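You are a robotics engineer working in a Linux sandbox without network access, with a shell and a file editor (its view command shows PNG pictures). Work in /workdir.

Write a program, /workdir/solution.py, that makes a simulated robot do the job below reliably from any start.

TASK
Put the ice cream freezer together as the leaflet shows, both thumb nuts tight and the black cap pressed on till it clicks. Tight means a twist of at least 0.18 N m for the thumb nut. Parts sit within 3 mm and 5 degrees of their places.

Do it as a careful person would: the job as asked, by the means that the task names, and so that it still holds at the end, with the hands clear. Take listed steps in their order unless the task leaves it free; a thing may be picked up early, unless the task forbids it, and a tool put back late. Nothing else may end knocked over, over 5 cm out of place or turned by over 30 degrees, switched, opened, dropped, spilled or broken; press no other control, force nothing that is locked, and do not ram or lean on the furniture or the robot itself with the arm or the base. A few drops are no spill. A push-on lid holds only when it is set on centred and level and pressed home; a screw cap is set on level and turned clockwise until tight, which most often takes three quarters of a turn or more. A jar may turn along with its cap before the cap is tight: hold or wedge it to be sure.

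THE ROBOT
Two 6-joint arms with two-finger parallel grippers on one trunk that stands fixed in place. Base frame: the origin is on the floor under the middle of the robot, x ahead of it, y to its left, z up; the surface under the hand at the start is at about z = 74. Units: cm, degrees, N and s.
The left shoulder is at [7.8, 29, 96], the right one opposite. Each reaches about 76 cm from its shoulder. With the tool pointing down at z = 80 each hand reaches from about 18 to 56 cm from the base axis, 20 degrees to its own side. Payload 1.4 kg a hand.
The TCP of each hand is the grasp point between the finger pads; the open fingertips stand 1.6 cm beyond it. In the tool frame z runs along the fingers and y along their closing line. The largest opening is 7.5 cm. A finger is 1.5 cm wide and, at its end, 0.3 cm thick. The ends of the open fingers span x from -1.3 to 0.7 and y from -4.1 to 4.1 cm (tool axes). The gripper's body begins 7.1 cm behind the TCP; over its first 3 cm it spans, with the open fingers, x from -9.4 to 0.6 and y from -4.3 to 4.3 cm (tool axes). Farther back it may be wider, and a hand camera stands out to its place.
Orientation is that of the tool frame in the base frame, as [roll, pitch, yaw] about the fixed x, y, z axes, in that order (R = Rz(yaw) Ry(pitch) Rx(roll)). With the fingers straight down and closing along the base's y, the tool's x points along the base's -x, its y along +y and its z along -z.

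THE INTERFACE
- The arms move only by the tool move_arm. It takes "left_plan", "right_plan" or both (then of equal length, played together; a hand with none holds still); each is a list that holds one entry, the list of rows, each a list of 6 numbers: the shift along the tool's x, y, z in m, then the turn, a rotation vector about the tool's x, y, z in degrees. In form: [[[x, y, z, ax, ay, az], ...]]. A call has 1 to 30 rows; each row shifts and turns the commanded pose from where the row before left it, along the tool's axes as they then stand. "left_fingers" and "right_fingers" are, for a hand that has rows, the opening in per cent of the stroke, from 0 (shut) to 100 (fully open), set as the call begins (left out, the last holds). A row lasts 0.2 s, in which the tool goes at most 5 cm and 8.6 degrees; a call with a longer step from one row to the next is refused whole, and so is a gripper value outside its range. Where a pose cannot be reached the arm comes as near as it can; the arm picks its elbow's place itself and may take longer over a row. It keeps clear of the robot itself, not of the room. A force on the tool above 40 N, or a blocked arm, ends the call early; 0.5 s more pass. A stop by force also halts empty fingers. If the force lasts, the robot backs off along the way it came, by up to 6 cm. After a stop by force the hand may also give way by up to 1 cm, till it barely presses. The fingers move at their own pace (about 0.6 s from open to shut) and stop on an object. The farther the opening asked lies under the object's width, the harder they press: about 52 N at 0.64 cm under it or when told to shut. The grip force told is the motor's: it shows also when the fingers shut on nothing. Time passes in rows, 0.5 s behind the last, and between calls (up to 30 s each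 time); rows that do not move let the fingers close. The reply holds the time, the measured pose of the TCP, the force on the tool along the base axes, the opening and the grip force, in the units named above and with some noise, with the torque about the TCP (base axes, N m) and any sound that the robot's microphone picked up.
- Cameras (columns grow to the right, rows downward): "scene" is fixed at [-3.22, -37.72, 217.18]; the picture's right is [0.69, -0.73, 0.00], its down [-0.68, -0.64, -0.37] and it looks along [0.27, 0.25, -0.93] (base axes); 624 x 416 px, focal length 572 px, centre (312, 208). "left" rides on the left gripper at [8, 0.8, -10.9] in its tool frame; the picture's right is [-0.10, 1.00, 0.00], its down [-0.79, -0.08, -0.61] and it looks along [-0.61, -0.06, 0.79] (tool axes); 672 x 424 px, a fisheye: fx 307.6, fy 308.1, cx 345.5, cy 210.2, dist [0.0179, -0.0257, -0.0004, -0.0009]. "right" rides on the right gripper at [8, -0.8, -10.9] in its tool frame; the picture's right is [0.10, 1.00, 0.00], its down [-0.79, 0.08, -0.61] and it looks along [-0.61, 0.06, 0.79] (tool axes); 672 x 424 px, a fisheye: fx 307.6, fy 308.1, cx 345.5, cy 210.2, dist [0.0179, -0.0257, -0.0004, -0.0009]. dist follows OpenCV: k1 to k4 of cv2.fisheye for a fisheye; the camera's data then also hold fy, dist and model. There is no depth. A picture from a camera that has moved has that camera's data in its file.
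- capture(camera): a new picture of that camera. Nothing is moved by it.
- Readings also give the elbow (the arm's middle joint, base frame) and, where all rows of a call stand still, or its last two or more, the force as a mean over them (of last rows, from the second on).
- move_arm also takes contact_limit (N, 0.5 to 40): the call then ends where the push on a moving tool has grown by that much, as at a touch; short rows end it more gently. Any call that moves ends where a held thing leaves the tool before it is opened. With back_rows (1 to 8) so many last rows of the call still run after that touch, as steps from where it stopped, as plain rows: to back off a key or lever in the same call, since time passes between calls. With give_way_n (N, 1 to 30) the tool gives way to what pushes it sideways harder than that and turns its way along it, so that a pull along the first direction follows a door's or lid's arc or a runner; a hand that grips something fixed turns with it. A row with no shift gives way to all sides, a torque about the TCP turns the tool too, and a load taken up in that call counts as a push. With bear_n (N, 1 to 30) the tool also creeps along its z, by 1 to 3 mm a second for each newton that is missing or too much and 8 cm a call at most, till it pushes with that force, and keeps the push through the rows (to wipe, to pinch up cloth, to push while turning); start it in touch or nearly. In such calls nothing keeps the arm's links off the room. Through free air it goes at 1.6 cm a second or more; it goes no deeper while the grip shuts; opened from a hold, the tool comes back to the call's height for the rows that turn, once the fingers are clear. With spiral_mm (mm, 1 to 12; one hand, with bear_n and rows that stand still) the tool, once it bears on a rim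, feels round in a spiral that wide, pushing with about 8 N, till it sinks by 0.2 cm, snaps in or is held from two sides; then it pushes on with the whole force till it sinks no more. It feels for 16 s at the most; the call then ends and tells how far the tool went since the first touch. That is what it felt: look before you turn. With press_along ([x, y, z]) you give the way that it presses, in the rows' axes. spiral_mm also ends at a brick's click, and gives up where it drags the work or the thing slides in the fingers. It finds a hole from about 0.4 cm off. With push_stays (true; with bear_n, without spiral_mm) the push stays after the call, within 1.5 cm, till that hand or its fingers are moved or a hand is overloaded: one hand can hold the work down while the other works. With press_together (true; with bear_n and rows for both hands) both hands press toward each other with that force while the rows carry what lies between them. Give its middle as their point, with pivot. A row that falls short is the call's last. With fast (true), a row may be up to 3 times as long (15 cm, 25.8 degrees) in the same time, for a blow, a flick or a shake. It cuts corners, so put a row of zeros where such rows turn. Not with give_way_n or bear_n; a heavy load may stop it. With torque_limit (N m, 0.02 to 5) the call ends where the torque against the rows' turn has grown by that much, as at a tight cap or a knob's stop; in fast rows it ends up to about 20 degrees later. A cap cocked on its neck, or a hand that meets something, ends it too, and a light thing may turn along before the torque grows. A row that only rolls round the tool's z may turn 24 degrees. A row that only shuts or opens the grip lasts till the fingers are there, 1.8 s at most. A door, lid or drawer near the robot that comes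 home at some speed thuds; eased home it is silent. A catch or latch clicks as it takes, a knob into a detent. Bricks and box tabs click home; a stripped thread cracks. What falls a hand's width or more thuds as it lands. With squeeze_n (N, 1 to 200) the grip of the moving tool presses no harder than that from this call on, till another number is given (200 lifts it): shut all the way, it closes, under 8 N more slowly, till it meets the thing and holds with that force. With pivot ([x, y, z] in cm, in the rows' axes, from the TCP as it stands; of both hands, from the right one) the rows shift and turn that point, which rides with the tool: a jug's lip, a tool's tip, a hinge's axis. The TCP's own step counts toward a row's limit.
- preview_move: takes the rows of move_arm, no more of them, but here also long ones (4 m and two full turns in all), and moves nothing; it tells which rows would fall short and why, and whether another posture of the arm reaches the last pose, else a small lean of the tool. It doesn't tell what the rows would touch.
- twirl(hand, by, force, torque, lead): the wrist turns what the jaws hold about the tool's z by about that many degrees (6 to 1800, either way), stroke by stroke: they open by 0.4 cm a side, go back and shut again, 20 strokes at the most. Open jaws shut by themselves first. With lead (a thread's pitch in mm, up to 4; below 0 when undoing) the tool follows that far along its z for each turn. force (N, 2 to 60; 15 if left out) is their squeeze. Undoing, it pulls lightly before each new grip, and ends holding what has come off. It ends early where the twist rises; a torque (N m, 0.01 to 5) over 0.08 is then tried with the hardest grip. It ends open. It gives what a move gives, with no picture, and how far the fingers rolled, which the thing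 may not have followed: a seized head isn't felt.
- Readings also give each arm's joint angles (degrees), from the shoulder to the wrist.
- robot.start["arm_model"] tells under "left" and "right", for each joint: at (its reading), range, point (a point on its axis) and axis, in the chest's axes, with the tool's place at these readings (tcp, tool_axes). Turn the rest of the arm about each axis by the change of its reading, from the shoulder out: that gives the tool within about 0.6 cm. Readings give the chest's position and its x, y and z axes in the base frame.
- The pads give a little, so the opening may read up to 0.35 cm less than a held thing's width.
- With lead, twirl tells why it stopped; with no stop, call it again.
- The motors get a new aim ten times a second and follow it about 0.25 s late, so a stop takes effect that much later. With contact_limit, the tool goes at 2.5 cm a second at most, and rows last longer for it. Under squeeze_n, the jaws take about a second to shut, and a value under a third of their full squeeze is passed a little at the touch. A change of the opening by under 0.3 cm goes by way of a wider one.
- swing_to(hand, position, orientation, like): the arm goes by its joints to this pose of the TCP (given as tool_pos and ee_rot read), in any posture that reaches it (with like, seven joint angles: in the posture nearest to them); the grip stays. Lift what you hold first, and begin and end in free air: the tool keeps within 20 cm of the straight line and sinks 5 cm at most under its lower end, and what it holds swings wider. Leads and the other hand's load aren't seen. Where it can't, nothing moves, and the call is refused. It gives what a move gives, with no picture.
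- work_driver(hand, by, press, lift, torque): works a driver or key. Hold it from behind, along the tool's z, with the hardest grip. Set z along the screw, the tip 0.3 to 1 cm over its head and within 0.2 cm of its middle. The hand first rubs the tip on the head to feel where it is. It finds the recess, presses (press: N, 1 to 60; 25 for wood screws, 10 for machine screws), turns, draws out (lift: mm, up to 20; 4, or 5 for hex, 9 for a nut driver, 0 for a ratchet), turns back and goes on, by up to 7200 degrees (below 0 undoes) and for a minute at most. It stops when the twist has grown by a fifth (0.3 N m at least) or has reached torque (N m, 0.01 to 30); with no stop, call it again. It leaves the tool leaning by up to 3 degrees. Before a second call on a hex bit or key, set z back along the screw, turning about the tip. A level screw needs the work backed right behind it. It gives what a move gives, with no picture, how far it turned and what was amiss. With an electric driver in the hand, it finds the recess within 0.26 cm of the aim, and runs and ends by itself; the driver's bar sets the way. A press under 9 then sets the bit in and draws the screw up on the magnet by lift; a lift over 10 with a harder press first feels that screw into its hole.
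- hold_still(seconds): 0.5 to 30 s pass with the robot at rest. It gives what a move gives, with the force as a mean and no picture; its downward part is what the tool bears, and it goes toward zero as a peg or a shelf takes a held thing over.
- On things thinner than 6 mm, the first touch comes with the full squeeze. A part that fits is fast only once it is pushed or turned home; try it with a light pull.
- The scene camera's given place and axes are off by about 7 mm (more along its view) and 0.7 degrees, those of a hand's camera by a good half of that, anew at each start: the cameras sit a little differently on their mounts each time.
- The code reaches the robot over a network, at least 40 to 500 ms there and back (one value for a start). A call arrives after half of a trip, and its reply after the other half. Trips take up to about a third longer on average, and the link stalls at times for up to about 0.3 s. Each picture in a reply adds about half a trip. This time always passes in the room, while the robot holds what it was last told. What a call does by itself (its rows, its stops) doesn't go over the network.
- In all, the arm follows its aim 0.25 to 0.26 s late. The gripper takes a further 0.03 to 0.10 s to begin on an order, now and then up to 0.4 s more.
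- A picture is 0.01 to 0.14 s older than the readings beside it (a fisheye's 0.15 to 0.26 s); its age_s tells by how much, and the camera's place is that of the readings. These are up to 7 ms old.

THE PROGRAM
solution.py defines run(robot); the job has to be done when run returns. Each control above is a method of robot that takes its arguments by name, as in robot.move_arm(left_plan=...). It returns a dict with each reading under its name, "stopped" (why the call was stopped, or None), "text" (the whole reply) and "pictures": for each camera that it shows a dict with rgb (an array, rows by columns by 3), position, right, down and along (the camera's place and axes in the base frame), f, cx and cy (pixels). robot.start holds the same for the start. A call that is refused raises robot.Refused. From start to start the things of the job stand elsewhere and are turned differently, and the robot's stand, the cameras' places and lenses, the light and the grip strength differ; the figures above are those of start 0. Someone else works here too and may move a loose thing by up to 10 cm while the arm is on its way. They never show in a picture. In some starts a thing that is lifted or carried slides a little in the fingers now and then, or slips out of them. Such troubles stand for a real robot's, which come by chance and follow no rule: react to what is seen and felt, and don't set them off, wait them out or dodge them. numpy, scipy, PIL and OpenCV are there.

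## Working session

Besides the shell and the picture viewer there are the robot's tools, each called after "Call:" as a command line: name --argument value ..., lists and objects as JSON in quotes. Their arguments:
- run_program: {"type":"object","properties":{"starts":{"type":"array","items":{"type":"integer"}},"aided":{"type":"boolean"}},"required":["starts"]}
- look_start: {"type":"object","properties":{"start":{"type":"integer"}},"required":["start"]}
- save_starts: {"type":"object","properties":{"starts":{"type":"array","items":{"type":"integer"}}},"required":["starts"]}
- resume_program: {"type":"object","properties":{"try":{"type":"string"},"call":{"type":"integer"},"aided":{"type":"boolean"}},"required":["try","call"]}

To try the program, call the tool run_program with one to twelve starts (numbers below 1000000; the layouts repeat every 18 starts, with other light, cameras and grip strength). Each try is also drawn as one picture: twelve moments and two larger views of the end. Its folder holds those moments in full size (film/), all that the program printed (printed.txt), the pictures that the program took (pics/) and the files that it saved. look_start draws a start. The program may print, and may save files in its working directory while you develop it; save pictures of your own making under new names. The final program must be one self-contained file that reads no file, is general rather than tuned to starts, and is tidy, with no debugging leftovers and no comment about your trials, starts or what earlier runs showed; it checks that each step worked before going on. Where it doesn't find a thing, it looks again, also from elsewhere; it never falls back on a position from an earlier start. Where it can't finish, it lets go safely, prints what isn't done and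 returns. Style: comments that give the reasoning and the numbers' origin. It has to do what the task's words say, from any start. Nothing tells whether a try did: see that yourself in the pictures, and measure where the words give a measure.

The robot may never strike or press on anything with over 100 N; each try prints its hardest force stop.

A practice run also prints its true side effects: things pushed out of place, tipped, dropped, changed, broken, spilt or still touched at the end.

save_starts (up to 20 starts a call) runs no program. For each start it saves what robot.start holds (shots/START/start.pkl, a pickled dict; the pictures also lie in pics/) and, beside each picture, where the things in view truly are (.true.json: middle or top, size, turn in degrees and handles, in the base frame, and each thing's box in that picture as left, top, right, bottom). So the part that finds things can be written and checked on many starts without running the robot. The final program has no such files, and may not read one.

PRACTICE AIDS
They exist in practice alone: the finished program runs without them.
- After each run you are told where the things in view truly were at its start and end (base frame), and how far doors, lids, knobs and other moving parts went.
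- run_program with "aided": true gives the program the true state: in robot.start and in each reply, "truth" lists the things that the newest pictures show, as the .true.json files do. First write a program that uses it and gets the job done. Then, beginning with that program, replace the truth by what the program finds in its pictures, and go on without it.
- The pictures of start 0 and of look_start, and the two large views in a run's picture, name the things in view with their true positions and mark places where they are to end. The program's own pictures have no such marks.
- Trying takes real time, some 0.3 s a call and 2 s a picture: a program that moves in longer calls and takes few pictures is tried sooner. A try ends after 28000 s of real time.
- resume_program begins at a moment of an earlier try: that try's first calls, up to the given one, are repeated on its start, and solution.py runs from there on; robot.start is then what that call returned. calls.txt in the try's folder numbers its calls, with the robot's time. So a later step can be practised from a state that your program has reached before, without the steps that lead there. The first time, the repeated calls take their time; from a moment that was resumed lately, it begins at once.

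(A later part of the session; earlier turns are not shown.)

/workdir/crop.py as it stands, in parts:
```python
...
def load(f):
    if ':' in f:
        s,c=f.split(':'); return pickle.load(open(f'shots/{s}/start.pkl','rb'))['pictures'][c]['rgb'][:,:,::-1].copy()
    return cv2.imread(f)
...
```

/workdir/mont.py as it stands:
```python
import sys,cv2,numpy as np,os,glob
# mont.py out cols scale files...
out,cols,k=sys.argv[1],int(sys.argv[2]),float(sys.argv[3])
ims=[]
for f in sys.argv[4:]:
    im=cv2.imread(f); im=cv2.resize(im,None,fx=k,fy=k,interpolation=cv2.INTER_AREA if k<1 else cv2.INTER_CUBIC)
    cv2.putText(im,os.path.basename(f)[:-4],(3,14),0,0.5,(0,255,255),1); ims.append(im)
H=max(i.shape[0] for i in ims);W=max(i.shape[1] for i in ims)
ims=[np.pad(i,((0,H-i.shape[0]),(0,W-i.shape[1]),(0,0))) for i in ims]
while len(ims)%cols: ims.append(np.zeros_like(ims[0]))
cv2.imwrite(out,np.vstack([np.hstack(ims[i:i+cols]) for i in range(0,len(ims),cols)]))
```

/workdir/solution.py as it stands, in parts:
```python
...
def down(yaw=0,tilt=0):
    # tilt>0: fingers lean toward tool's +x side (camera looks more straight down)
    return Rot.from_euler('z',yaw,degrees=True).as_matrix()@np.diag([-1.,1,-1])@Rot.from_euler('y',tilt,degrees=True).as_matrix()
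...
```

```bash
cd /workdir; mkdir -p src; cat > src/geom.py <<'E'
import numpy as np
import cv2
from scipy.spatial.transform import Rotation

X, Y, Z = np.eye(3)


def unit(v):
    return v / np.maximum(np.linalg.norm(v, axis=-1, keepdims=True), 1e-12)


def rot(vector):
    """Rotation matrix of a rotation vector in degrees."""
    return cv2.Rodrigues(np.radians(np.asarray(vector, float)))[0]


def rotvec(R):
    return Rotation.from_matrix(R[:3, :3]).as_rotvec(degrees=True)


def pose(p=(0, 0, 0), R=None):
    T = np.eye(4)
    T[:3, 3] = p
    if R is not None:
        T[:3, :3] = R
    return T


def inv(T):
    return pose(-T[:3, :3].T @ T[:3, 3], T[:3, :3].T)


def apply(T, points):
    return np.asarray(points, float) @ T[:3, :3].T + T[:3, 3]


def shifted(T, by):
    return pose(by) @ T


def turned(T, vector, about):
    R = rot(vector)
    return pose(about - R @ about, R) @ T


def upright(p, yaw=0.0):
    return pose(p, rot(Z * yaw))


def yaw_of(T):
    return np.degrees(np.arctan2(T[1, 0], T[0, 0]))


def tilt_of(T):
    return np.degrees(np.arccos(np.clip(T[2, 2], -1, 1)))


def wrap(angle, period=360.0):
    return (angle + period / 2) % period - period / 2


def heading(yaw):
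    return np.array([np.cos(np.radians(yaw)), np.sin(np.radians(yaw)), 0.0])


def between(A, B, t):
    """The pose a share t of the way from A to B."""
    return pose(A[:3, 3] + t * (B[:3, 3] - A[:3, 3]), A[:3, :3] @ rot(t * rotvec(inv(A) @ B)))


def gap(A, B):
    """Distance (cm) and angle (degrees) between two poses."""
    return np.linalg.norm(A[:3, 3] - B[:3, 3]), np.linalg.norm(rotvec(inv(A) @ B))


def hand_down(yaw=0.0, lean=0.0, roll=0.0):
    """Tool axes with the fingers down and the camera behind them as seen along yaw; then the
    fingers lean forward by lean, and the hand rolls about them by roll."""
    return rot(Z * yaw) @ np.diag([-1.0, 1, -1]) @ rot(-Y * lean) @ rot(Z * roll)


class Chain:
    """Kinematics of one arm, from the robot's own arm model. Joint angles are in degrees."""

    def __init__(self, model, chest):
        used = [0, 1, 3, 4, 5, 6]  # the third entry of the model is no joint on this arm
        self.used = used
        self.points = np.array(model['point'])[used] + chest
        self.axes = unit(np.array(model['axis'])[used])
        self.at = np.array(model['at'])[used]
        self.tool = pose(np.array(model['tcp']) + chest, Rotation.from_matrix(np.array(model['tool_axes']).T).as_matrix())
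        self.low, self.high = np.array(model['range'])[used].T
        # Restate the model in the posture with the upper arm upright and the fingers down.
        rest = np.array([0.0, 0, 90, 90, 90, 0])
        self.tool, self.points, self.axes = self.links(rest)
        self.axes, self.at = np.round(self.axes), rest
        self.tool[:3, :3] = np.round(self.tool[:3, :3])
        self.base = self.points[0]
        self.points[:, 1] = self.tool[1, 3] = self.base[1]
        self.wrist = apply(inv(self.tool), [self.points[5, 0], self.base[1], self.points[4, 2]])

    def links(self, q):
        """Tool pose, and a point and the direction of each joint's axis."""
        M, points, axes = np.eye(4), [], []
        for p, a, angle in zip(self.points, self.axes, q - self.at):
            points.append(apply(M, p))
            axes.append(M[:3, :3] @ a)
            M = M @ turned(np.eye(4), a * angle, p)
        return M @ self.tool, np.array(points), np.array(axes)

    def forward(self, q):
        return self.links(q)[0]

    def jacobian(self, q):
        """Tool shift (cm) and turn (rad), in base axes, for one radian of each joint."""
        T, points, axes = self.links(q)
        return np.vstack([np.cross(axes, T[:3, 3] - points).T, axes.T])

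    def inverse(self, T):
        """Joint angles (elbow up) for a tool pose, or None beyond the arm's length."""
        W = apply(T, self.wrist) - self.base
        swing = np.degrees(np.arctan2(W[1], W[0]))
        pitch, side, roll = Rotation.from_matrix(rot(-Z * swing) @ T[:3, :3] @ self.tool[:3, :3].T).as_euler('YXZ', degrees=True)
        shoulder, elbow, knuckle, cross = (self.points[[1, 2, 3, 4]] - self.base)[:, [0, 2]]
        drop = knuckle[1] - cross[1]
        aim = np.array([np.hypot(W[0], W[1]) + drop * np.sin(np.radians(pitch)), W[2] + drop * np.cos(np.radians(pitch))]) - shoulder
        upper, fore, d = np.linalg.norm(elbow - shoulder), np.linalg.norm(knuckle - elbow), np.linalg.norm(aim)
        if not abs(upper - fore) < d < upper + fore:
            return None
        q2 = np.degrees(np.arctan2(*aim) - np.arccos((upper**2 + d**2 - fore**2) / (2 * upper * d)))
        bend = np.degrees(np.arccos((d**2 - upper**2 - fore**2) / (2 * upper * fore)) - np.arctan2(*(knuckle - elbow)))
        turns = [swing * self.axes[0, 2], q2, bend, pitch - q2 - bend, side * self.axes[4, 0], roll * self.axes[5, 2]]
        return self.at + turns

    def slack(self, T):
        """How many degrees the pose keeps from the nearest joint limit (below 0: out of reach)."""
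        q = self.inverse(T)
        if q is None:
            return -90.0
        # The elbow is straight at 14 degrees; near that the arm cannot be steered outward.
        return min(np.min(q - self.low), np.min(self.high - q), (q[2] - 22) / 2)
E
cat > src/exp_base.py <<'E'
import pickle,time
np.set_printoptions(precision=2,suppress=True,linewidth=170)
LOG=[]
def rpose(r,h): return pose(r[h+'_tool_pos'],Rotation.from_euler('xyz',r[h+'_ee_rot'],degrees=True).as_matrix())
class A0:
    def __init__(s,robot,h):
        s.r=robot;s.h=h;s.last=robot.start
        s.ch=Chain(robot.start['arm_model'][h],np.array([0,0,96.])) if 'arm_model' in robot.start else None
        s.cmd=rpose(robot.start,h)
    def log(s,kind,r,**k):
        if 'time' in r: s.last=r
        LOG.append(dict(kind=kind,h=s.h,cmd=s.cmd.copy(),r=r,last=s.last,**k));return r
    def swing(s,T):
        r=s.r.swing_to(hand=s.h,position=list(T[:3,3]),orientation=list(Rotation.from_matrix(T[:3,:3]).as_euler('xyz',degrees=True)))
        s.cmd=T.copy();return s.log('swing',r)
    def rows(s,path):
        rows=[]
        for T in path:
            D=inv(s.cmd)@T;rows.append([float(v) for v in list(D[:3,3]/100)+list(rotvec(D))]);s.cmd=T.copy()
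        return rows
    def play(s,path,**kw):
        for i in range(0,len(path),30):
            r=s.r.move_arm(**{s.h+'_plan':[s.rows(path[i:i+30])]},**kw);s.log('move',r,kw=kw)
            bad=[k for k in r if 'reach' in k or 'short' in k]
            if bad or r['stopped']: print('!!',r['stopped'],[(k,r[k]) for k in bad])
        return r
    def line(s,T,step=3,still=1,**kw):
        d,a=gap(s.cmd,T);n=int(max(1,np.ceil(d/step),np.ceil(a/7)))
        path=[between(s.cmd,T,(i+1)/n) for i in range(n)]+[T]*still
        m=min(s.ch.slack(P) for P in path)
        if m<0: print('UNREACH',m,T[:3,3]);return None
        return s.play(path,**kw)
    def cap(s,c=None,**k):
        return s.log('cap',s.r.capture(camera=c or s.h),**k)
    def show(s,t=''):
        M=rpose(s.last,s.h)
        print(t,s.h,'t',s.last['time'],'cmd',s.cmd[:3,3],'err',M[:3,3]-s.cmd[:3,3],rotvec(M@inv(s.cmd)),'F',s.last[s.h+'_contact_force'],s.last[s.h+'_ft_torque'],'w',s.last[s.h+'_gripper_width'],s.last[s.h+'_gripper_force'])
    def az(s,p): return np.degrees(np.arctan2(p[1]-s.ch.base[1],p[0]-s.ch.base[0]))
def truth(r):
    T={}
    for t in r['truth']: T.setdefault(t['name'],[]).append(t)
    return T
E
cat > src/e1.py <<'E'
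def run(robot):
    T=truth(robot.start);C={k:np.array(v[0]['centre']) for k,v in T.items()}
    L=A0(robot,'left');R=A0(robot,'right')
    try:
        r=robot.preview_move(left_plan=[[[0,0,0.01,0,0,0]]]);print(r['text'])
        P=C['freezer pail']
        def view(A,tgt,dist,yaw,lean,roll=0,ray=-0.35):
            Rr=hand_down(yaw,lean,roll);a=np.array([ray,0,np.sqrt(1-ray*ray)])
            cam=np.array(tgt)-Rr@a*dist
            return pose(cam-Rr@np.array([8,0.8 if A.h=='left' else -0.8,-10.9]),Rr)
        TL=view(L,[P[0],P[1],85],25,L.az(P),15);print(L.ch.slack(TL),TL[:3,3])
        r=L.swing(TL);print(r['text']);L.show('swing')
        TR=view(R,[P[0],P[1],85],30,R.az(P),35);print(R.ch.slack(TR),TR[:3,3])
        R.swing(TR);R.show('swing')
        for t in [1,3]:
            r=robot.hold_still(seconds=t);L.log('hold',r);R.log('hold',r);L.show();R.show()
        q0=[L.ch.inverse(TL),R.ch.inverse(TR)]
        seq=list(np.arange(0,2.01,.25))+list(np.arange(1.75,-2.01,-.25))+list(np.arange(-1.75,2.01,.25))+[0,0,1,-1,3,0,-3,0]
        for i,d in enumerate(seq):
            sg=np.array([1,-1,1,1,1,1])
            r=robot.move_arm(left_plan=[L.rows([L.ch.forward(q0[0]+d*sg)]*2)],right_plan=[R.rows([R.ch.forward(q0[1]+d*sg)]*2)])
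            L.log('id',r);R.log('id',r)
            print(d,'|',L.ch.inverse(rpose(r,'left'))-q0[0],R.ch.inverse(rpose(r,'right'))-q0[1])
            if i%4==0: L.cap();R.cap()
        R.line(pose([30,-35,100],hand_down(0,15)))
        for yaw,lean,roll,dist in [(0,5,0,21),(0,25,0,20),(0,45,0,22),(35,25,0,21),(-35,25,0,21),(0,20,70,21),(0,20,-70,21),(0,15,0,28)]:
            V=view(L,[P[0],P[1],87],dist,L.az(P)+yaw,lean,roll)
            if V[2,3]<93: V[2,3]=93
            if L.line(V): L.show();L.cap()
        for w in [60,30,12,0,100]:
            L.play([L.cmd]*4,left_fingers=w);L.show();L.cap(w=w)
        for name,z,views in [('cream canister',85,[(20,0),(20,25)]),('dasher',88,[(20,0),(18,20),(18,40)]),('canister lid',75,[(17,0),(16,25)])]:
            Q=C[name]
            L.line(shifted(L.cmd,[0,0,max(0,96-L.cmd[2,3])]))
            L.line(pose([Q[0]-3,Q[1],96],hand_down(L.az(Q),25)))
            for dist,lean in views:
                V=view(L,[Q[0],Q[1],z],dist,L.az(Q),lean)
                if L.line(V): L.show(name);L.cap()
        L.line(pose([Q[0]-3,Q[1],96],hand_down(L.az(Q),25)))
        for name,z,views in [('bridge',76,[(20,0,0),(20,25,0),(18,5,80)]),('crank',75,[(18,0,0),(18,25,0),(18,5,80),(18,5,-80)]),('thumb nut',75,[(16,0,0),(16,25,0)]),('crank cap',75,[(16,0,0),(16,25,0)])]:
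            Q=C[name]
            R.line(shifted(R.cmd,[0,0,max(0,90-R.cmd[2,3])]))
            R.line(pose([Q[0]-3,Q[1]-2,90],hand_down(R.az(Q),15)))
            for dist,lean,roll in views:
                V=view(R,[Q[0],Q[1],z],dist,R.az(Q),lean,roll,ray=-0.5)
                V[2,3]=max(V[2,3],82 if name!='thumb nut' and name!='crank cap' else 79)
                if R.line(V): R.show(name);R.cap()
        R.line(shifted(R.cmd,[0,0,8]))
        for w in [60,30,12,0,100]:
            R.play([R.cmd]*4,right_fingers=w);R.show();R.cap(w=w)
    finally:
        pickle.dump(LOG,open('log.pkl','wb'))
E
cat src/geom.py src/exp_base.py src/e1.py > solution.py; python3 - <<'E'
exec(open('/workdir/solution.py').read())
d=pickle.load(open('/workdir/shots/6/start.pkl','rb'))
for h in ['left','right']:
    c=Chain(d['arm_model'][h],np.array([0,0,96.]))
    q=np.array([20,30,70,50,70,-40.]);print(c.inverse(c.forward(q))-q,c.inverse(rpose(d,h)),d[h+'_joint angles'],c.wrist)
    t=time.time()
    for i in range(1000): c.slack(rpose(d,h))
    print(time.time()-t)
E
```

```text
[ 0.    0.    0.01 -0.01  0.    0.  ] [ 7.08 12.65 84.79 82.27 89.33  6.98] [7.1, 12.6, 0.0, 84.8, 82.3, 89.4, 7.0] [ -4.39   0.   -16.63]
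0.11094474792480469
[ 0.    0.01 -0.03  0.02  0.    0.  ] [41.6  11.95 85.57 82.25 90.34 41.3 ] [41.6, 12.0, 0.0, 85.6, 82.2, 90.3, 41.3] [ -4.4    0.   -16.63]
0.10705733299255371
```

Call:
run_program --starts '[2]' --aided true

```text
start 2: the program ran to its end; ended at 213 s after 162 calls; force stops 0; side effects: none; picture: runs/004_start2/film.png
truly, at the start (base frame, cm): freezer pail middle [45.0, 15.7, 81.9], turned 29.0 degrees; cream canister middle [48.0, 35.3, 79.6], turned -105.0 degrees; dasher middle [34.2, 34.9, 81.9], turned -85.0 degrees; canister lid middle [45.0, 51.9, 75.2], turned -102.0 degrees; bridge middle [50.8, -18.1, 75.7], turned -92.0 degrees; crank middle [59.0, -6.1, 76.5], turned 59.0 degrees; thumb nut middle [43.0, -13.9, 74.7], turned 65.0 degrees; thumb nut middle [35.9, -1.3, 74.7], turned -130.0 degrees; crank cap middle [43.7, -20.4, 74.9], turned -126.0 degrees; bridge rest middle [50.8, -18.1, 74.6], turned -92.0 degrees
truly, at the end (base frame, cm): freezer pail middle [45.0, 15.7, 81.9], turned 29.0 degrees; cream canister middle [48.0, 35.3, 79.6], turned -105.0 degrees; dasher middle [34.2, 34.9, 81.9], turned -85.0 degrees; canister lid middle [45.0, 51.9, 75.2], turned -102.0 degrees; bridge middle [50.8, -18.1, 75.7], turned -92.0 degrees; crank middle [59.0, -6.1, 76.5], turned 59.0 degrees; thumb nut middle [43.0, -13.9, 74.7], turned 65.0 degrees; thumb nut middle [35.9, -1.3, 74.7], turned -130.0 degrees; crank cap middle [43.7, -20.4, 74.9], turned -126.0 degrees; bridge rest middle [50.8, -18.1, 74.6], turned -92.0 degrees; leaflet middle [76.4, 24.7, 87.3], turned -86.0 degrees
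 34.04 94.18] err [ 0.06  0.06 -0.03] [-0.38  0.54  0.04] F [6.0, 0.1, 2.2] [-0.02, 0.09, 0.01] w 7.49 0.0
dasher left t 149.2 cmd [31.84 33.68 93.66] err [ 0.03 -0.02  0.07] [-0.22  0.37 -0.09] F [3.4, 1.2, 1.6] [0.01, 0.07, -0.04] w 7.49 0.0
canister lid left t 156.0 cmd [47.18 52.21 80.02] err [0.05 0.26 0.51] [ 0.39 -0.7   0.08] F [-10.9, -6.2, -0.2] [0.06, -0.03, 0.0] w 7.49 0.0
canister lid left t 158.5 cmd [45.78 51.42 79.72] err [-0.26 -0.03 -0.58] [-0.57  0.83 -0.06] F [6.9, 4.7, -2.0] [-0.04, 0.06, -0.09] w 7.49 0.0
bridge right t 167.4 cmd [ 48.66 -17.84  82.42] err [ 0.03 -0.17  0.35] [ 0.37 -0.62  0.23] F [-1.2, -0.9, 0.2] [0.04, 0.03, 0.02] w 7.49 0.1
bridge right t 169.9 cmd [ 46.22 -18.49  82.  ] err [-0.04 -0.08 -0.59] [-0.23  0.87  0.02] F [4.2, 0.2, -1.4] [-0.05, 0.01, 0.07] w 7.49 0.1
bridge right t 174.1 cmd [ 50.71 -16.96  82.  ] err [-0.04  0.03  0.27] [-0.06 -0.66  0.87] F [-4.8, -0.4, -0.3] [-0.08, -0.04, 0.05] w 7.49 0.1
UNREACH -90.0 [56.  -8.1 90. ]
UNREACH -90.0 [57.76 -5.78 82.  ]
crank right t 180.0 cmd [56.04 -6.56 82.  ] err [ 0.1  -0.35  0.43] [-0.04 -0.35 -0.66] F [-9.6, -5.0, 0.2] [-0.01, -0.03, -0.08] w 7.49 0.0
UNREACH -90.0 [58.72 -4.99 82.  ]
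UNREACH -90.0 [58.1  -7.43 82.  ]
thumb nut right t 186.7 cmd [ 42.68 -13.17  79.  ] err [ 0.07 -0.17  0.26] [ 0.41 -0.69  0.29] F [-5.8, -4.1, 0.4] [0.0, -0.09, 0.04] w 7.49 0.1
thumb nut right t 189.3 cmd [ 41.54 -13.66  79.  ] err [-0.06 -0.18 -0.44] [-0.4   0.92  0.28] F [7.0, 2.6, -4.0] [-0.05, 0.03, 0.05] w 7.49 0.1
crank cap right t 195.6 cmd [ 43.5  -19.62  79.  ] err [ 0.06 -0.12  0.21] [ 0.32 -0.43  0.11] F [-7.4, -3.8, 0.3] [0.02, -0.04, 0.05] w 7.49 0.1
crank cap right t 198.1 cmd [ 42.29 -19.93  79.  ] err [-0.08 -0.12 -0.47] [-0.11  0.8   0.26] F [1.9, -0.9, -1.2] [0.07, -0.06, 0.1] w 7.49 0.1
 right t 202.2 cmd [ 42.29 -19.93  87.  ] err [-0.28 -0.18 -0.62] [-0.16  0.99  0.26] F [0.6, -1.2, -2.1] [0.05, -0.01, 0.05] w 4.49 0.1
 right t 204.7 cmd [ 42.29 -19.93  87.  ] err [-0.27 -0.18 -0.6 ] [-0.16  0.99  0.26] F [-0.9, -0.2, -2.5] [0.02, -0.06, 0.07] w 2.31 0.0
 right t 207.1 cmd [ 42.29 -19.93  87.  ] err [-0.26 -0.16 -0.58] [-0.16  0.99  0.26] F [-1.9, -0.9, -2.3] [0.07, 0.0, 0.03] w 0.99 0.1
 right t 209.4 cmd [ 42.29 -19.93  87.  ] err [-0.27 -0.12 -0.57] [-0.16  0.99  0.36] F [0.1, 0.6, -2.7] [0.01, -0.03, 0.04] w 0.0 44.1
 right t 212.1 cmd [ 42.29 -19.93  87.  ] err [-0.25 -0.12 -0.55] [-0.16  0.99  0.36] F [1.2, -0.2, -1.5] [0.04, -0.01, 0.02] w 7.49 0.0
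```

```bash
cd /workdir/runs/004_start2; cut -c1-220 printed.txt | grep -v -E "^(left_|right_|chest)" | head -85; ls pics | grep png | tr '\n' ' '
```

```text
every row is in reach
26.264127072712448 [41.   16.31 96.9 ]
time: 1.5
swing left t 1.5 cmd [41.   16.31 96.9 ] err [-0.36 -0.15  0.07] [-0.18  0.07  0.18] F [-8.4, 2.9, -3.3] [-0.05, 0.02, 0.02] w 7.49 0.1
29.101555757476582 [36.66  7.16 97.66]
swing right t 2.9 cmd [36.66  7.16 97.66] err [-0.19 -0.15  0.22] [ 0.05  0.06 -0.47] F [-5.8, -6.2, -2.8] [0.02, 0.1, -0.01] w 7.49 0.0
 left t 4.8 cmd [41.   16.31 96.9 ] err [-0.28 -0.14  0.08] [-0.18  0.07  0.28] F [-5.4, 1.3, -1.8] [-0.04, -0.02, 0.01] w 7.49 0.0
 right t 4.8 cmd [36.66  7.16 97.66] err [-0.28 -0.06  0.24] [ 0.11  0.12 -0.21] F [-2.5, -2.4, -1.3] [0.0, -0.01, -0.04] w 7.49 0.0
 left t 8.6 cmd [41.   16.31 96.9 ] err [-0.25 -0.14  0.1 ] [-0.22 -0.03  0.28] F [-4.2, 1.0, -1.6] [-0.04, -0.03, 0.03] w 7.49 0.0
 right t 8.6 cmd [36.66  7.16 97.66] err [-0.27 -0.05  0.25] [ 0.11  0.12 -0.21] F [-3.0, -2.8, 0.0] [-0.04, 0.01, -0.03] w 7.49 0.2
0.0 | [ 0.26 -0.52  0.46 -0.05 -0.04  0.57] [ 0.21 -0.49  0.12  0.37  0.1   0.43]
0.25 | [ 0.3  -0.49  0.38  0.01 -0.03  0.62] [ 0.25 -0.54  0.19  0.25  0.13  0.46]
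0.5 | [ 0.55 -0.44  0.39  0.16  0.28  0.67] [ 0.41 -0.55  0.63  0.13  0.26  0.52]
0.75 | [ 0.64 -0.46  0.77  0.31  0.46  0.66] [ 0.49 -0.51  0.61  0.31  0.44  0.51]
1.0 | [ 0.94 -0.48  0.78  0.63  0.85  0.66] [ 0.61 -0.52  0.59  0.54  0.45  0.53]
1.25 | [ 1.02 -0.53  1.03  0.62  0.86  0.74] [ 1.1  -0.57  1.05  0.66  1.21  0.95]
1.5 | [ 1.41 -0.73  1.25  1.13  1.28  1.32] [ 1.22 -0.68  1.25  1.47  1.19  0.98]
1.75 | [ 1.55 -0.99  1.54  1.1   1.21  1.46] [ 1.34 -0.77  1.33  1.47  1.2   1.  ]
2.0 | [ 1.84 -1.2   1.72  1.75  1.57  1.84] [ 1.57 -0.96  1.47  1.85  1.43  1.53]
1.75 | [ 1.77 -1.19  1.74  1.73  1.55  1.78] [ 1.56 -0.98  1.49  1.84  1.43  1.52]
1.5 | [ 1.6  -1.27  1.87  1.57  1.47  1.8 ] [ 1.38 -0.93  1.42  1.55  1.29  1.45]
1.25 | [ 1.39 -1.27  1.66  1.48  1.36  1.69] [ 1.31 -0.91  1.41  1.54  1.31  1.47]
1.0 | [ 1.19 -1.18  1.55  1.18  1.25  1.2 ] [ 1.24 -0.98  1.56  1.26  1.27  1.24]
0.75 | [ 1.   -1.1   1.13  1.12  1.23  1.01] [ 1.06 -1.01  1.14  0.9   1.2   1.07]
0.5 | [ 0.67 -0.9   0.82  0.81  0.91  0.88] [ 0.95 -0.9   0.72  1.01  1.2   1.06]
0.25 | [ 0.57 -0.55  0.55  0.82  0.88  0.78] [ 0.39 -0.84  0.74  0.61  0.4   0.59]
0.0 | [ 0.21 -0.52  0.48  0.35  0.28  0.34] [ 0.18 -0.45  0.11  0.74  0.18  0.41]
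-0.25 | [ 0.   -0.18  0.19  0.3   0.2   0.04] [ 0.01 -0.37  0.27  0.19  0.02  0.03]
-0.5 | [-0.37  0.07 -0.02 -0.46 -0.33 -0.13] [-0.2   0.13 -0.36  0.03 -0.1  -0.15]
-0.75 | [-0.44  0.23 -0.25 -0.68 -0.3  -0.39] [-0.48  0.21 -0.47 -0.25 -0.33 -0.62]
-1.0 | [-0.8   0.49 -0.55 -0.64 -0.76 -0.64] [-0.61  0.47 -0.54 -0.34 -0.41 -0.73]
-1.25 | [-0.96  0.89 -0.88 -0.71 -0.78 -0.7 ] [-1.08  0.66 -0.86 -1.   -1.06 -0.94]
-1.5 | [-1.41  1.01 -1.1  -1.21 -1.3  -1.14] [-1.21  0.86 -1.11 -0.96 -1.18 -0.97]
-1.75 | [-1.56  1.15 -1.35 -1.2  -1.27 -1.37] [-1.5   0.96 -1.05 -1.4  -1.43 -1.45]
-2.0 | [-1.8   1.44 -1.71 -1.42 -1.77 -1.7 ] [-1.65  1.55 -1.76 -1.29 -1.58 -1.65]
-1.75 | [-1.73  1.46 -1.76 -1.39 -1.78 -1.72] [-1.64  1.5  -1.7  -1.39 -1.58 -1.63]
-1.5 | [-1.65  1.46 -1.82 -1.32 -1.79 -1.75] [-1.46  1.58 -1.82 -1.26 -1.53 -1.57]
-1.25 | [-1.49  1.47 -1.81 -1.26 -1.67 -1.69] [-1.36  1.52 -1.29 -1.43 -1.52 -1.57]
-1.0 | [-1.2   1.52 -1.15 -1.08 -1.23 -1.22] [-1.3   1.52 -1.07 -1.25 -1.35 -1.21]
-0.75 | [-1.11  1.49 -1.22 -0.97 -1.1  -1.14] [-1.19  1.52 -0.91 -1.22 -1.35 -1.2 ]
-0.5 | [-0.8   1.06 -0.56 -1.   -0.87 -1.02] [-0.89  1.38 -0.64 -1.14 -1.1  -0.71]
-0.25 | [-0.3   0.95 -0.42 -0.54 -0.32 -0.44] [-0.48  1.18 -0.53 -0.65 -0.52 -0.45]
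0.0 | [-0.24  0.79 -0.34 -0.55 -0.4  -0.39] [-0.28  0.83 -0.17 -0.76 -0.4  -0.29]
0.25 | [ 0.25  0.61 -0.12 -0.08  0.14  0.18] [-0.07  0.53  0.3   0.27 -0.13  0.14]
0.5 | [ 0.26  0.12  0.46 -0.08  0.04  0.19] [ 0.12  0.4   0.25  0.35 -0.08  0.21]
0.75 | [0.73 0.13 0.36 0.73 0.49 0.46] [ 0.5  -0.04  0.74  0.6   0.31  0.36]
1.0 | [ 0.91 -0.01  0.38  0.85  0.68  0.83] [ 0.62 -0.12  0.69  0.84  0.33  0.55]
1.25 | [ 0.95 -0.5   0.78  0.84  0.69  0.87] [ 0.81 -0.31  0.82  0.91  0.59  0.79]
1.5 | [ 1.3  -0.63  1.08  1.09  0.99  0.92] [ 1.23 -0.53  1.02  1.14  1.16  1.06]
1.75 | [ 1.6  -0.68  1.08  1.56  1.39  1.41] [ 1.44 -1.01  1.58  1.17  1.27  1.24]
2.0 | [ 1.81 -1.14  1.4   1.61  1.44  1.62] [ 1.68 -1.25  1.84  1.37  1.52  1.79]
0 | [ 0.32 -0.63  0.44  0.49  0.31  0.44] [ 0.45 -0.99  1.26 -0.05  0.4   0.14]
0 | [ 0.31 -0.6   0.39  0.52  0.31  0.44] [ 0.43 -0.96  1.19 -0.02  0.38  0.13]
1 | [ 0.77 -0.7   0.97  0.76  0.88  0.79] [ 0.79 -0.92  0.98  0.76  0.74  0.68]
-1 | [-0.88  0.3  -0.47 -0.64 -0.89 -0.72] [-0.75  0.29 -0.47 -0.43 -0.93 -0.76]
3 | [ 2.95 -2.08  2.57  2.59  2.74  2.84] [ 2.8  -2.03  2.73  2.74  2.88  2.69]
0 | [ 0.06 -0.58  0.13  0.65  0.35  0.19] [ 0.34 -0.84  0.74  0.31  0.62  0.47]
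-3 | [-3.06  2.54 -2.52 -2.66 -2.8  -2.71] [-2.79  2.55 -2.54 -2.88 -2.58 -2.77]
0 | [-0.25  0.78  0.13 -0.81 -0.41 -0.4 ] [-0.39  0.72  0.27 -0.49 -0.57 -0.38]
 left t 93.3 cmd [44.61 14.99 95.8 ] err [0.04 0.01 0.14] [-0.3  -0.53 -0.17] F [-9.8, 3.2, -3.7] [0.0, -0.09, -0.01] w 7.49 0.0
 left t 95.5 cmd [42.47 15.78 94.52] err [ 0.1  -0.02 -0.26] [ 0.17  1.   -0.15] F [5.6, -0.8, 1.4] [-0.04, 0.06, -0.05] w 7.49 0.1
 left t 97.8 cmd [38.48 17.24 94.08] err [ 0.06  0.   -0.18] [ 0.07  0.61 -0.1 ] F [7.6, -1.2, 2.6] [0.0, 0.08, -0.07] w 7.49 0.0
 left t 100.6 cmd [42.19 14.13 95.22] err [-0.14  0.07  0.08] [-0.5  -0.24 -0.22] F [-4.9, 3.0, -4.0] [-0.1, -0.03, -0.05] w 7.49 0.1
 left t 104.2 cmd [42.56 17.8  95.22] err [-0.08  0.04  0.15] [-0.01 -0.34  0.36] F [-5.6, 0.8, -1.7] [0.0, -0.09, 0.06] w 7.49 0.2
 left t 107.2 cmd [41.41 16.07 95.06] err [ 0.02  0.13 -0.32] [-0.17  0.88  0.45] F [3.8, -1.7, 1.3] [-0.05, 0.04, 0.08] w 7.49 0.1
 left t 113.1 cmd [43.16 16.73 95.58] err [ 0.02 -0.09 -0.31] [ 0.54  0.69 -0.48] F [3.8, -2.6, 2.2] [0.04, 0.03, -0.04] w 7.49 0.1
 left t 117.1 cmd [ 39.37  16.91 101.34] err [-0.05  0.03  0.05] [-0.52 -0.02  0.61] F [-4.7, 1.9, -2.7] [-0.04, -0.03, 0.04] w 7.49 0.0
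 left t 119.5 cmd [ 39.37  16.91 101.34] err [-0.05 -0.    0.05] [-0.43 -0.06  0.43] F [-4.1, 2.0, -2.7] [-0.07, -0.03, 0.01] w 4.49 0.1
 left t 122.0 cmd [ 39.37  16.91 101.34] err [-0.02  0.02 -0.  ] [-0.4   0.04  0.33] F [-5.1, 2.2, -2.7] [-0.04, -0.04, 0.07] w 2.31 0.2
 left t 124.4 cmd [ 39.37  16.91 101.34] err [ 0.   -0.01  0.04] [-0.34 -0.09  0.26] F [1.0, -1.2, 1.3] [-0.03, 0.03, -0.01] w 0.99 0.1
 left t 126.9 cmd [ 39.37  16.91 101.34] err [-0.06  0.02  0.02] [-0.27  0.1   0.36] F [-4.6, 1.2, -3.6] [-0.04, -0.07, -0.01] w 0.0 43.8
 left t 129.7 cmd [ 39.37  16.91 101.34] err [0.   0.08 0.05] [-0.27  0.1   0.26] F [-0.5, -0.2, 0.6] [0.03, 0.04, -0.01] w 7.49 0.1
cream canister left t 135.9 cmd [49.09 34.63 92.83] err [ 1.38  0.44 -0.18] [ 0.66 -3.65 -0.09] F [-14.5, -0.4, -5.2] [0.11, -0.47, -0.02] w 7.49 0.1
cream canister left t 138.3 cmd [45.71 34.21 92.52] err [ 0.21  0.16 -0.22] [-0.16  0.58 -0.13] F [7.2, 2.3, 0.4] [-0.04, 0.03, -0.07] w 7.49 0.2
dasher left t 144.7 cmd [35.32 34.28 95.83] err [-0.15  0.21  0.03] [ 0.23 -0.16 -0.16] F [-5.1, -0.7, -2.3] [0.03, -0.02, 0.01] w 7.49 0.0
dasher left t 146.9 cmd [33.9  34.04 94.18] err [ 0.06  0.06 -0.03] [-0.38  0.54  0.04] F [6.0, 0.1, 2.2] [-0.02, 0.09, 0.01] w 7.49 0.0
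dasher left t 149.2 cmd [31.84 33.68 93.66] err [ 0.03 -0.02  0.07] [-0.22  0.37 -0.09] F [3.4, 1.2, 1.6] [0.01, 0.07, -0.04] w 7.49 0.0
canister lid left t 156.0 cmd [47.18 52.21 80.02] err [0.05 0.26 0.51] [ 0.39 -0.7   0.08] F [-10.9, -6.2, -0.2] [0.06, -0.03, 0.0] w 7.49 0.0
canister lid left t 158.5 cmd [45.78 51.42 79.72] err [-0.26 -0.03 -0.58] [-0.57  0.83 -0.06] F [6.9, 4.7, -2.0] [-0.04, 0.06, -0.09] w 7.49 0.0
bridge right t 167.4 cmd [ 48.66 -17.84  82.42] err [ 0.03 -0.17  0.35] [ 0.37 -0.62  0.23] F [-1.2, -0.9, 0.2] [0.04, 0.03, 0.02] w 7.49 0.1
bridge right t 169.9 cmd [ 46.22 -18.49  82.  ] err [-0.04 -0.08 -0.59] [-0.23  0.87  0.02] F [4.2, 0.2, -1.4] [-0.05, 0.01, 0.07] w 7.49 0.1
bridge right t 174.1 cmd [ 50.71 -16.96  82.  ] err [-0.04  0.03  0.27] [-0.06 -0.66  0.87] F [-4.8, -0.4, -0.3] [-0.08, -0.04, 0.05] w 7.49 0.1
UNREACH -90.0 [56.  -8.1 90. ]
UNREACH -90.0 [57.76 -5.78 82.  ]
crank right t 180.0 cmd [56.04 -6.56 82.  ] err [ 0.1  -0.35  0.43] [-0.04 -0.35 -0.66] F [-9.6, -5.0, 0.2] [-0.01, -0.03, -0.08] w 7.49 0.0
000_left.png 000_right.png 000_scene.png 008_left.png 009_right.png 015_left.png 016_right.png 022_left.png 023_right.png 029_left.png 030_right.png 037_left.png 038_right.png 044_left.png 045_right.png 051_left.png 052_right.png 058_left.png 059_right.png 065_left.png 066_right.png 072_left.png 073_right.png 080_left.png 081_right.png 087_left.png 088_right.png 094_left.png 095_right.png 099_left.png 101_left.png 104_left.png 106_left.png 109_left.png 111_left.png 114_left.png 116_left.png 119_left.png 121_left.png 123_left.png 126_left.png 128_left.png 133_left.png 135_left.png 140_left.png 142_left.png 144_left.png 149_left.png 151_left.png 157_right.png 159_right.png 162_right.png 166_right.png 170_right.png 172_right.png 177_right.png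 179_right.png 183_right.png 185_right.png 187_right.png 189_right.png 192_right.png 
```

```bash
cd /workdir; P=runs/004_start2/pics; python3 mont.py v/a.png 3 0.8 $P/{008_left,009_right,099_left,101_left,104_left,106_left,109_left,111_left,114_left,119_left,123_left,126_left,133_left,135_left,140_left}.png
```

```text
(no output)
```

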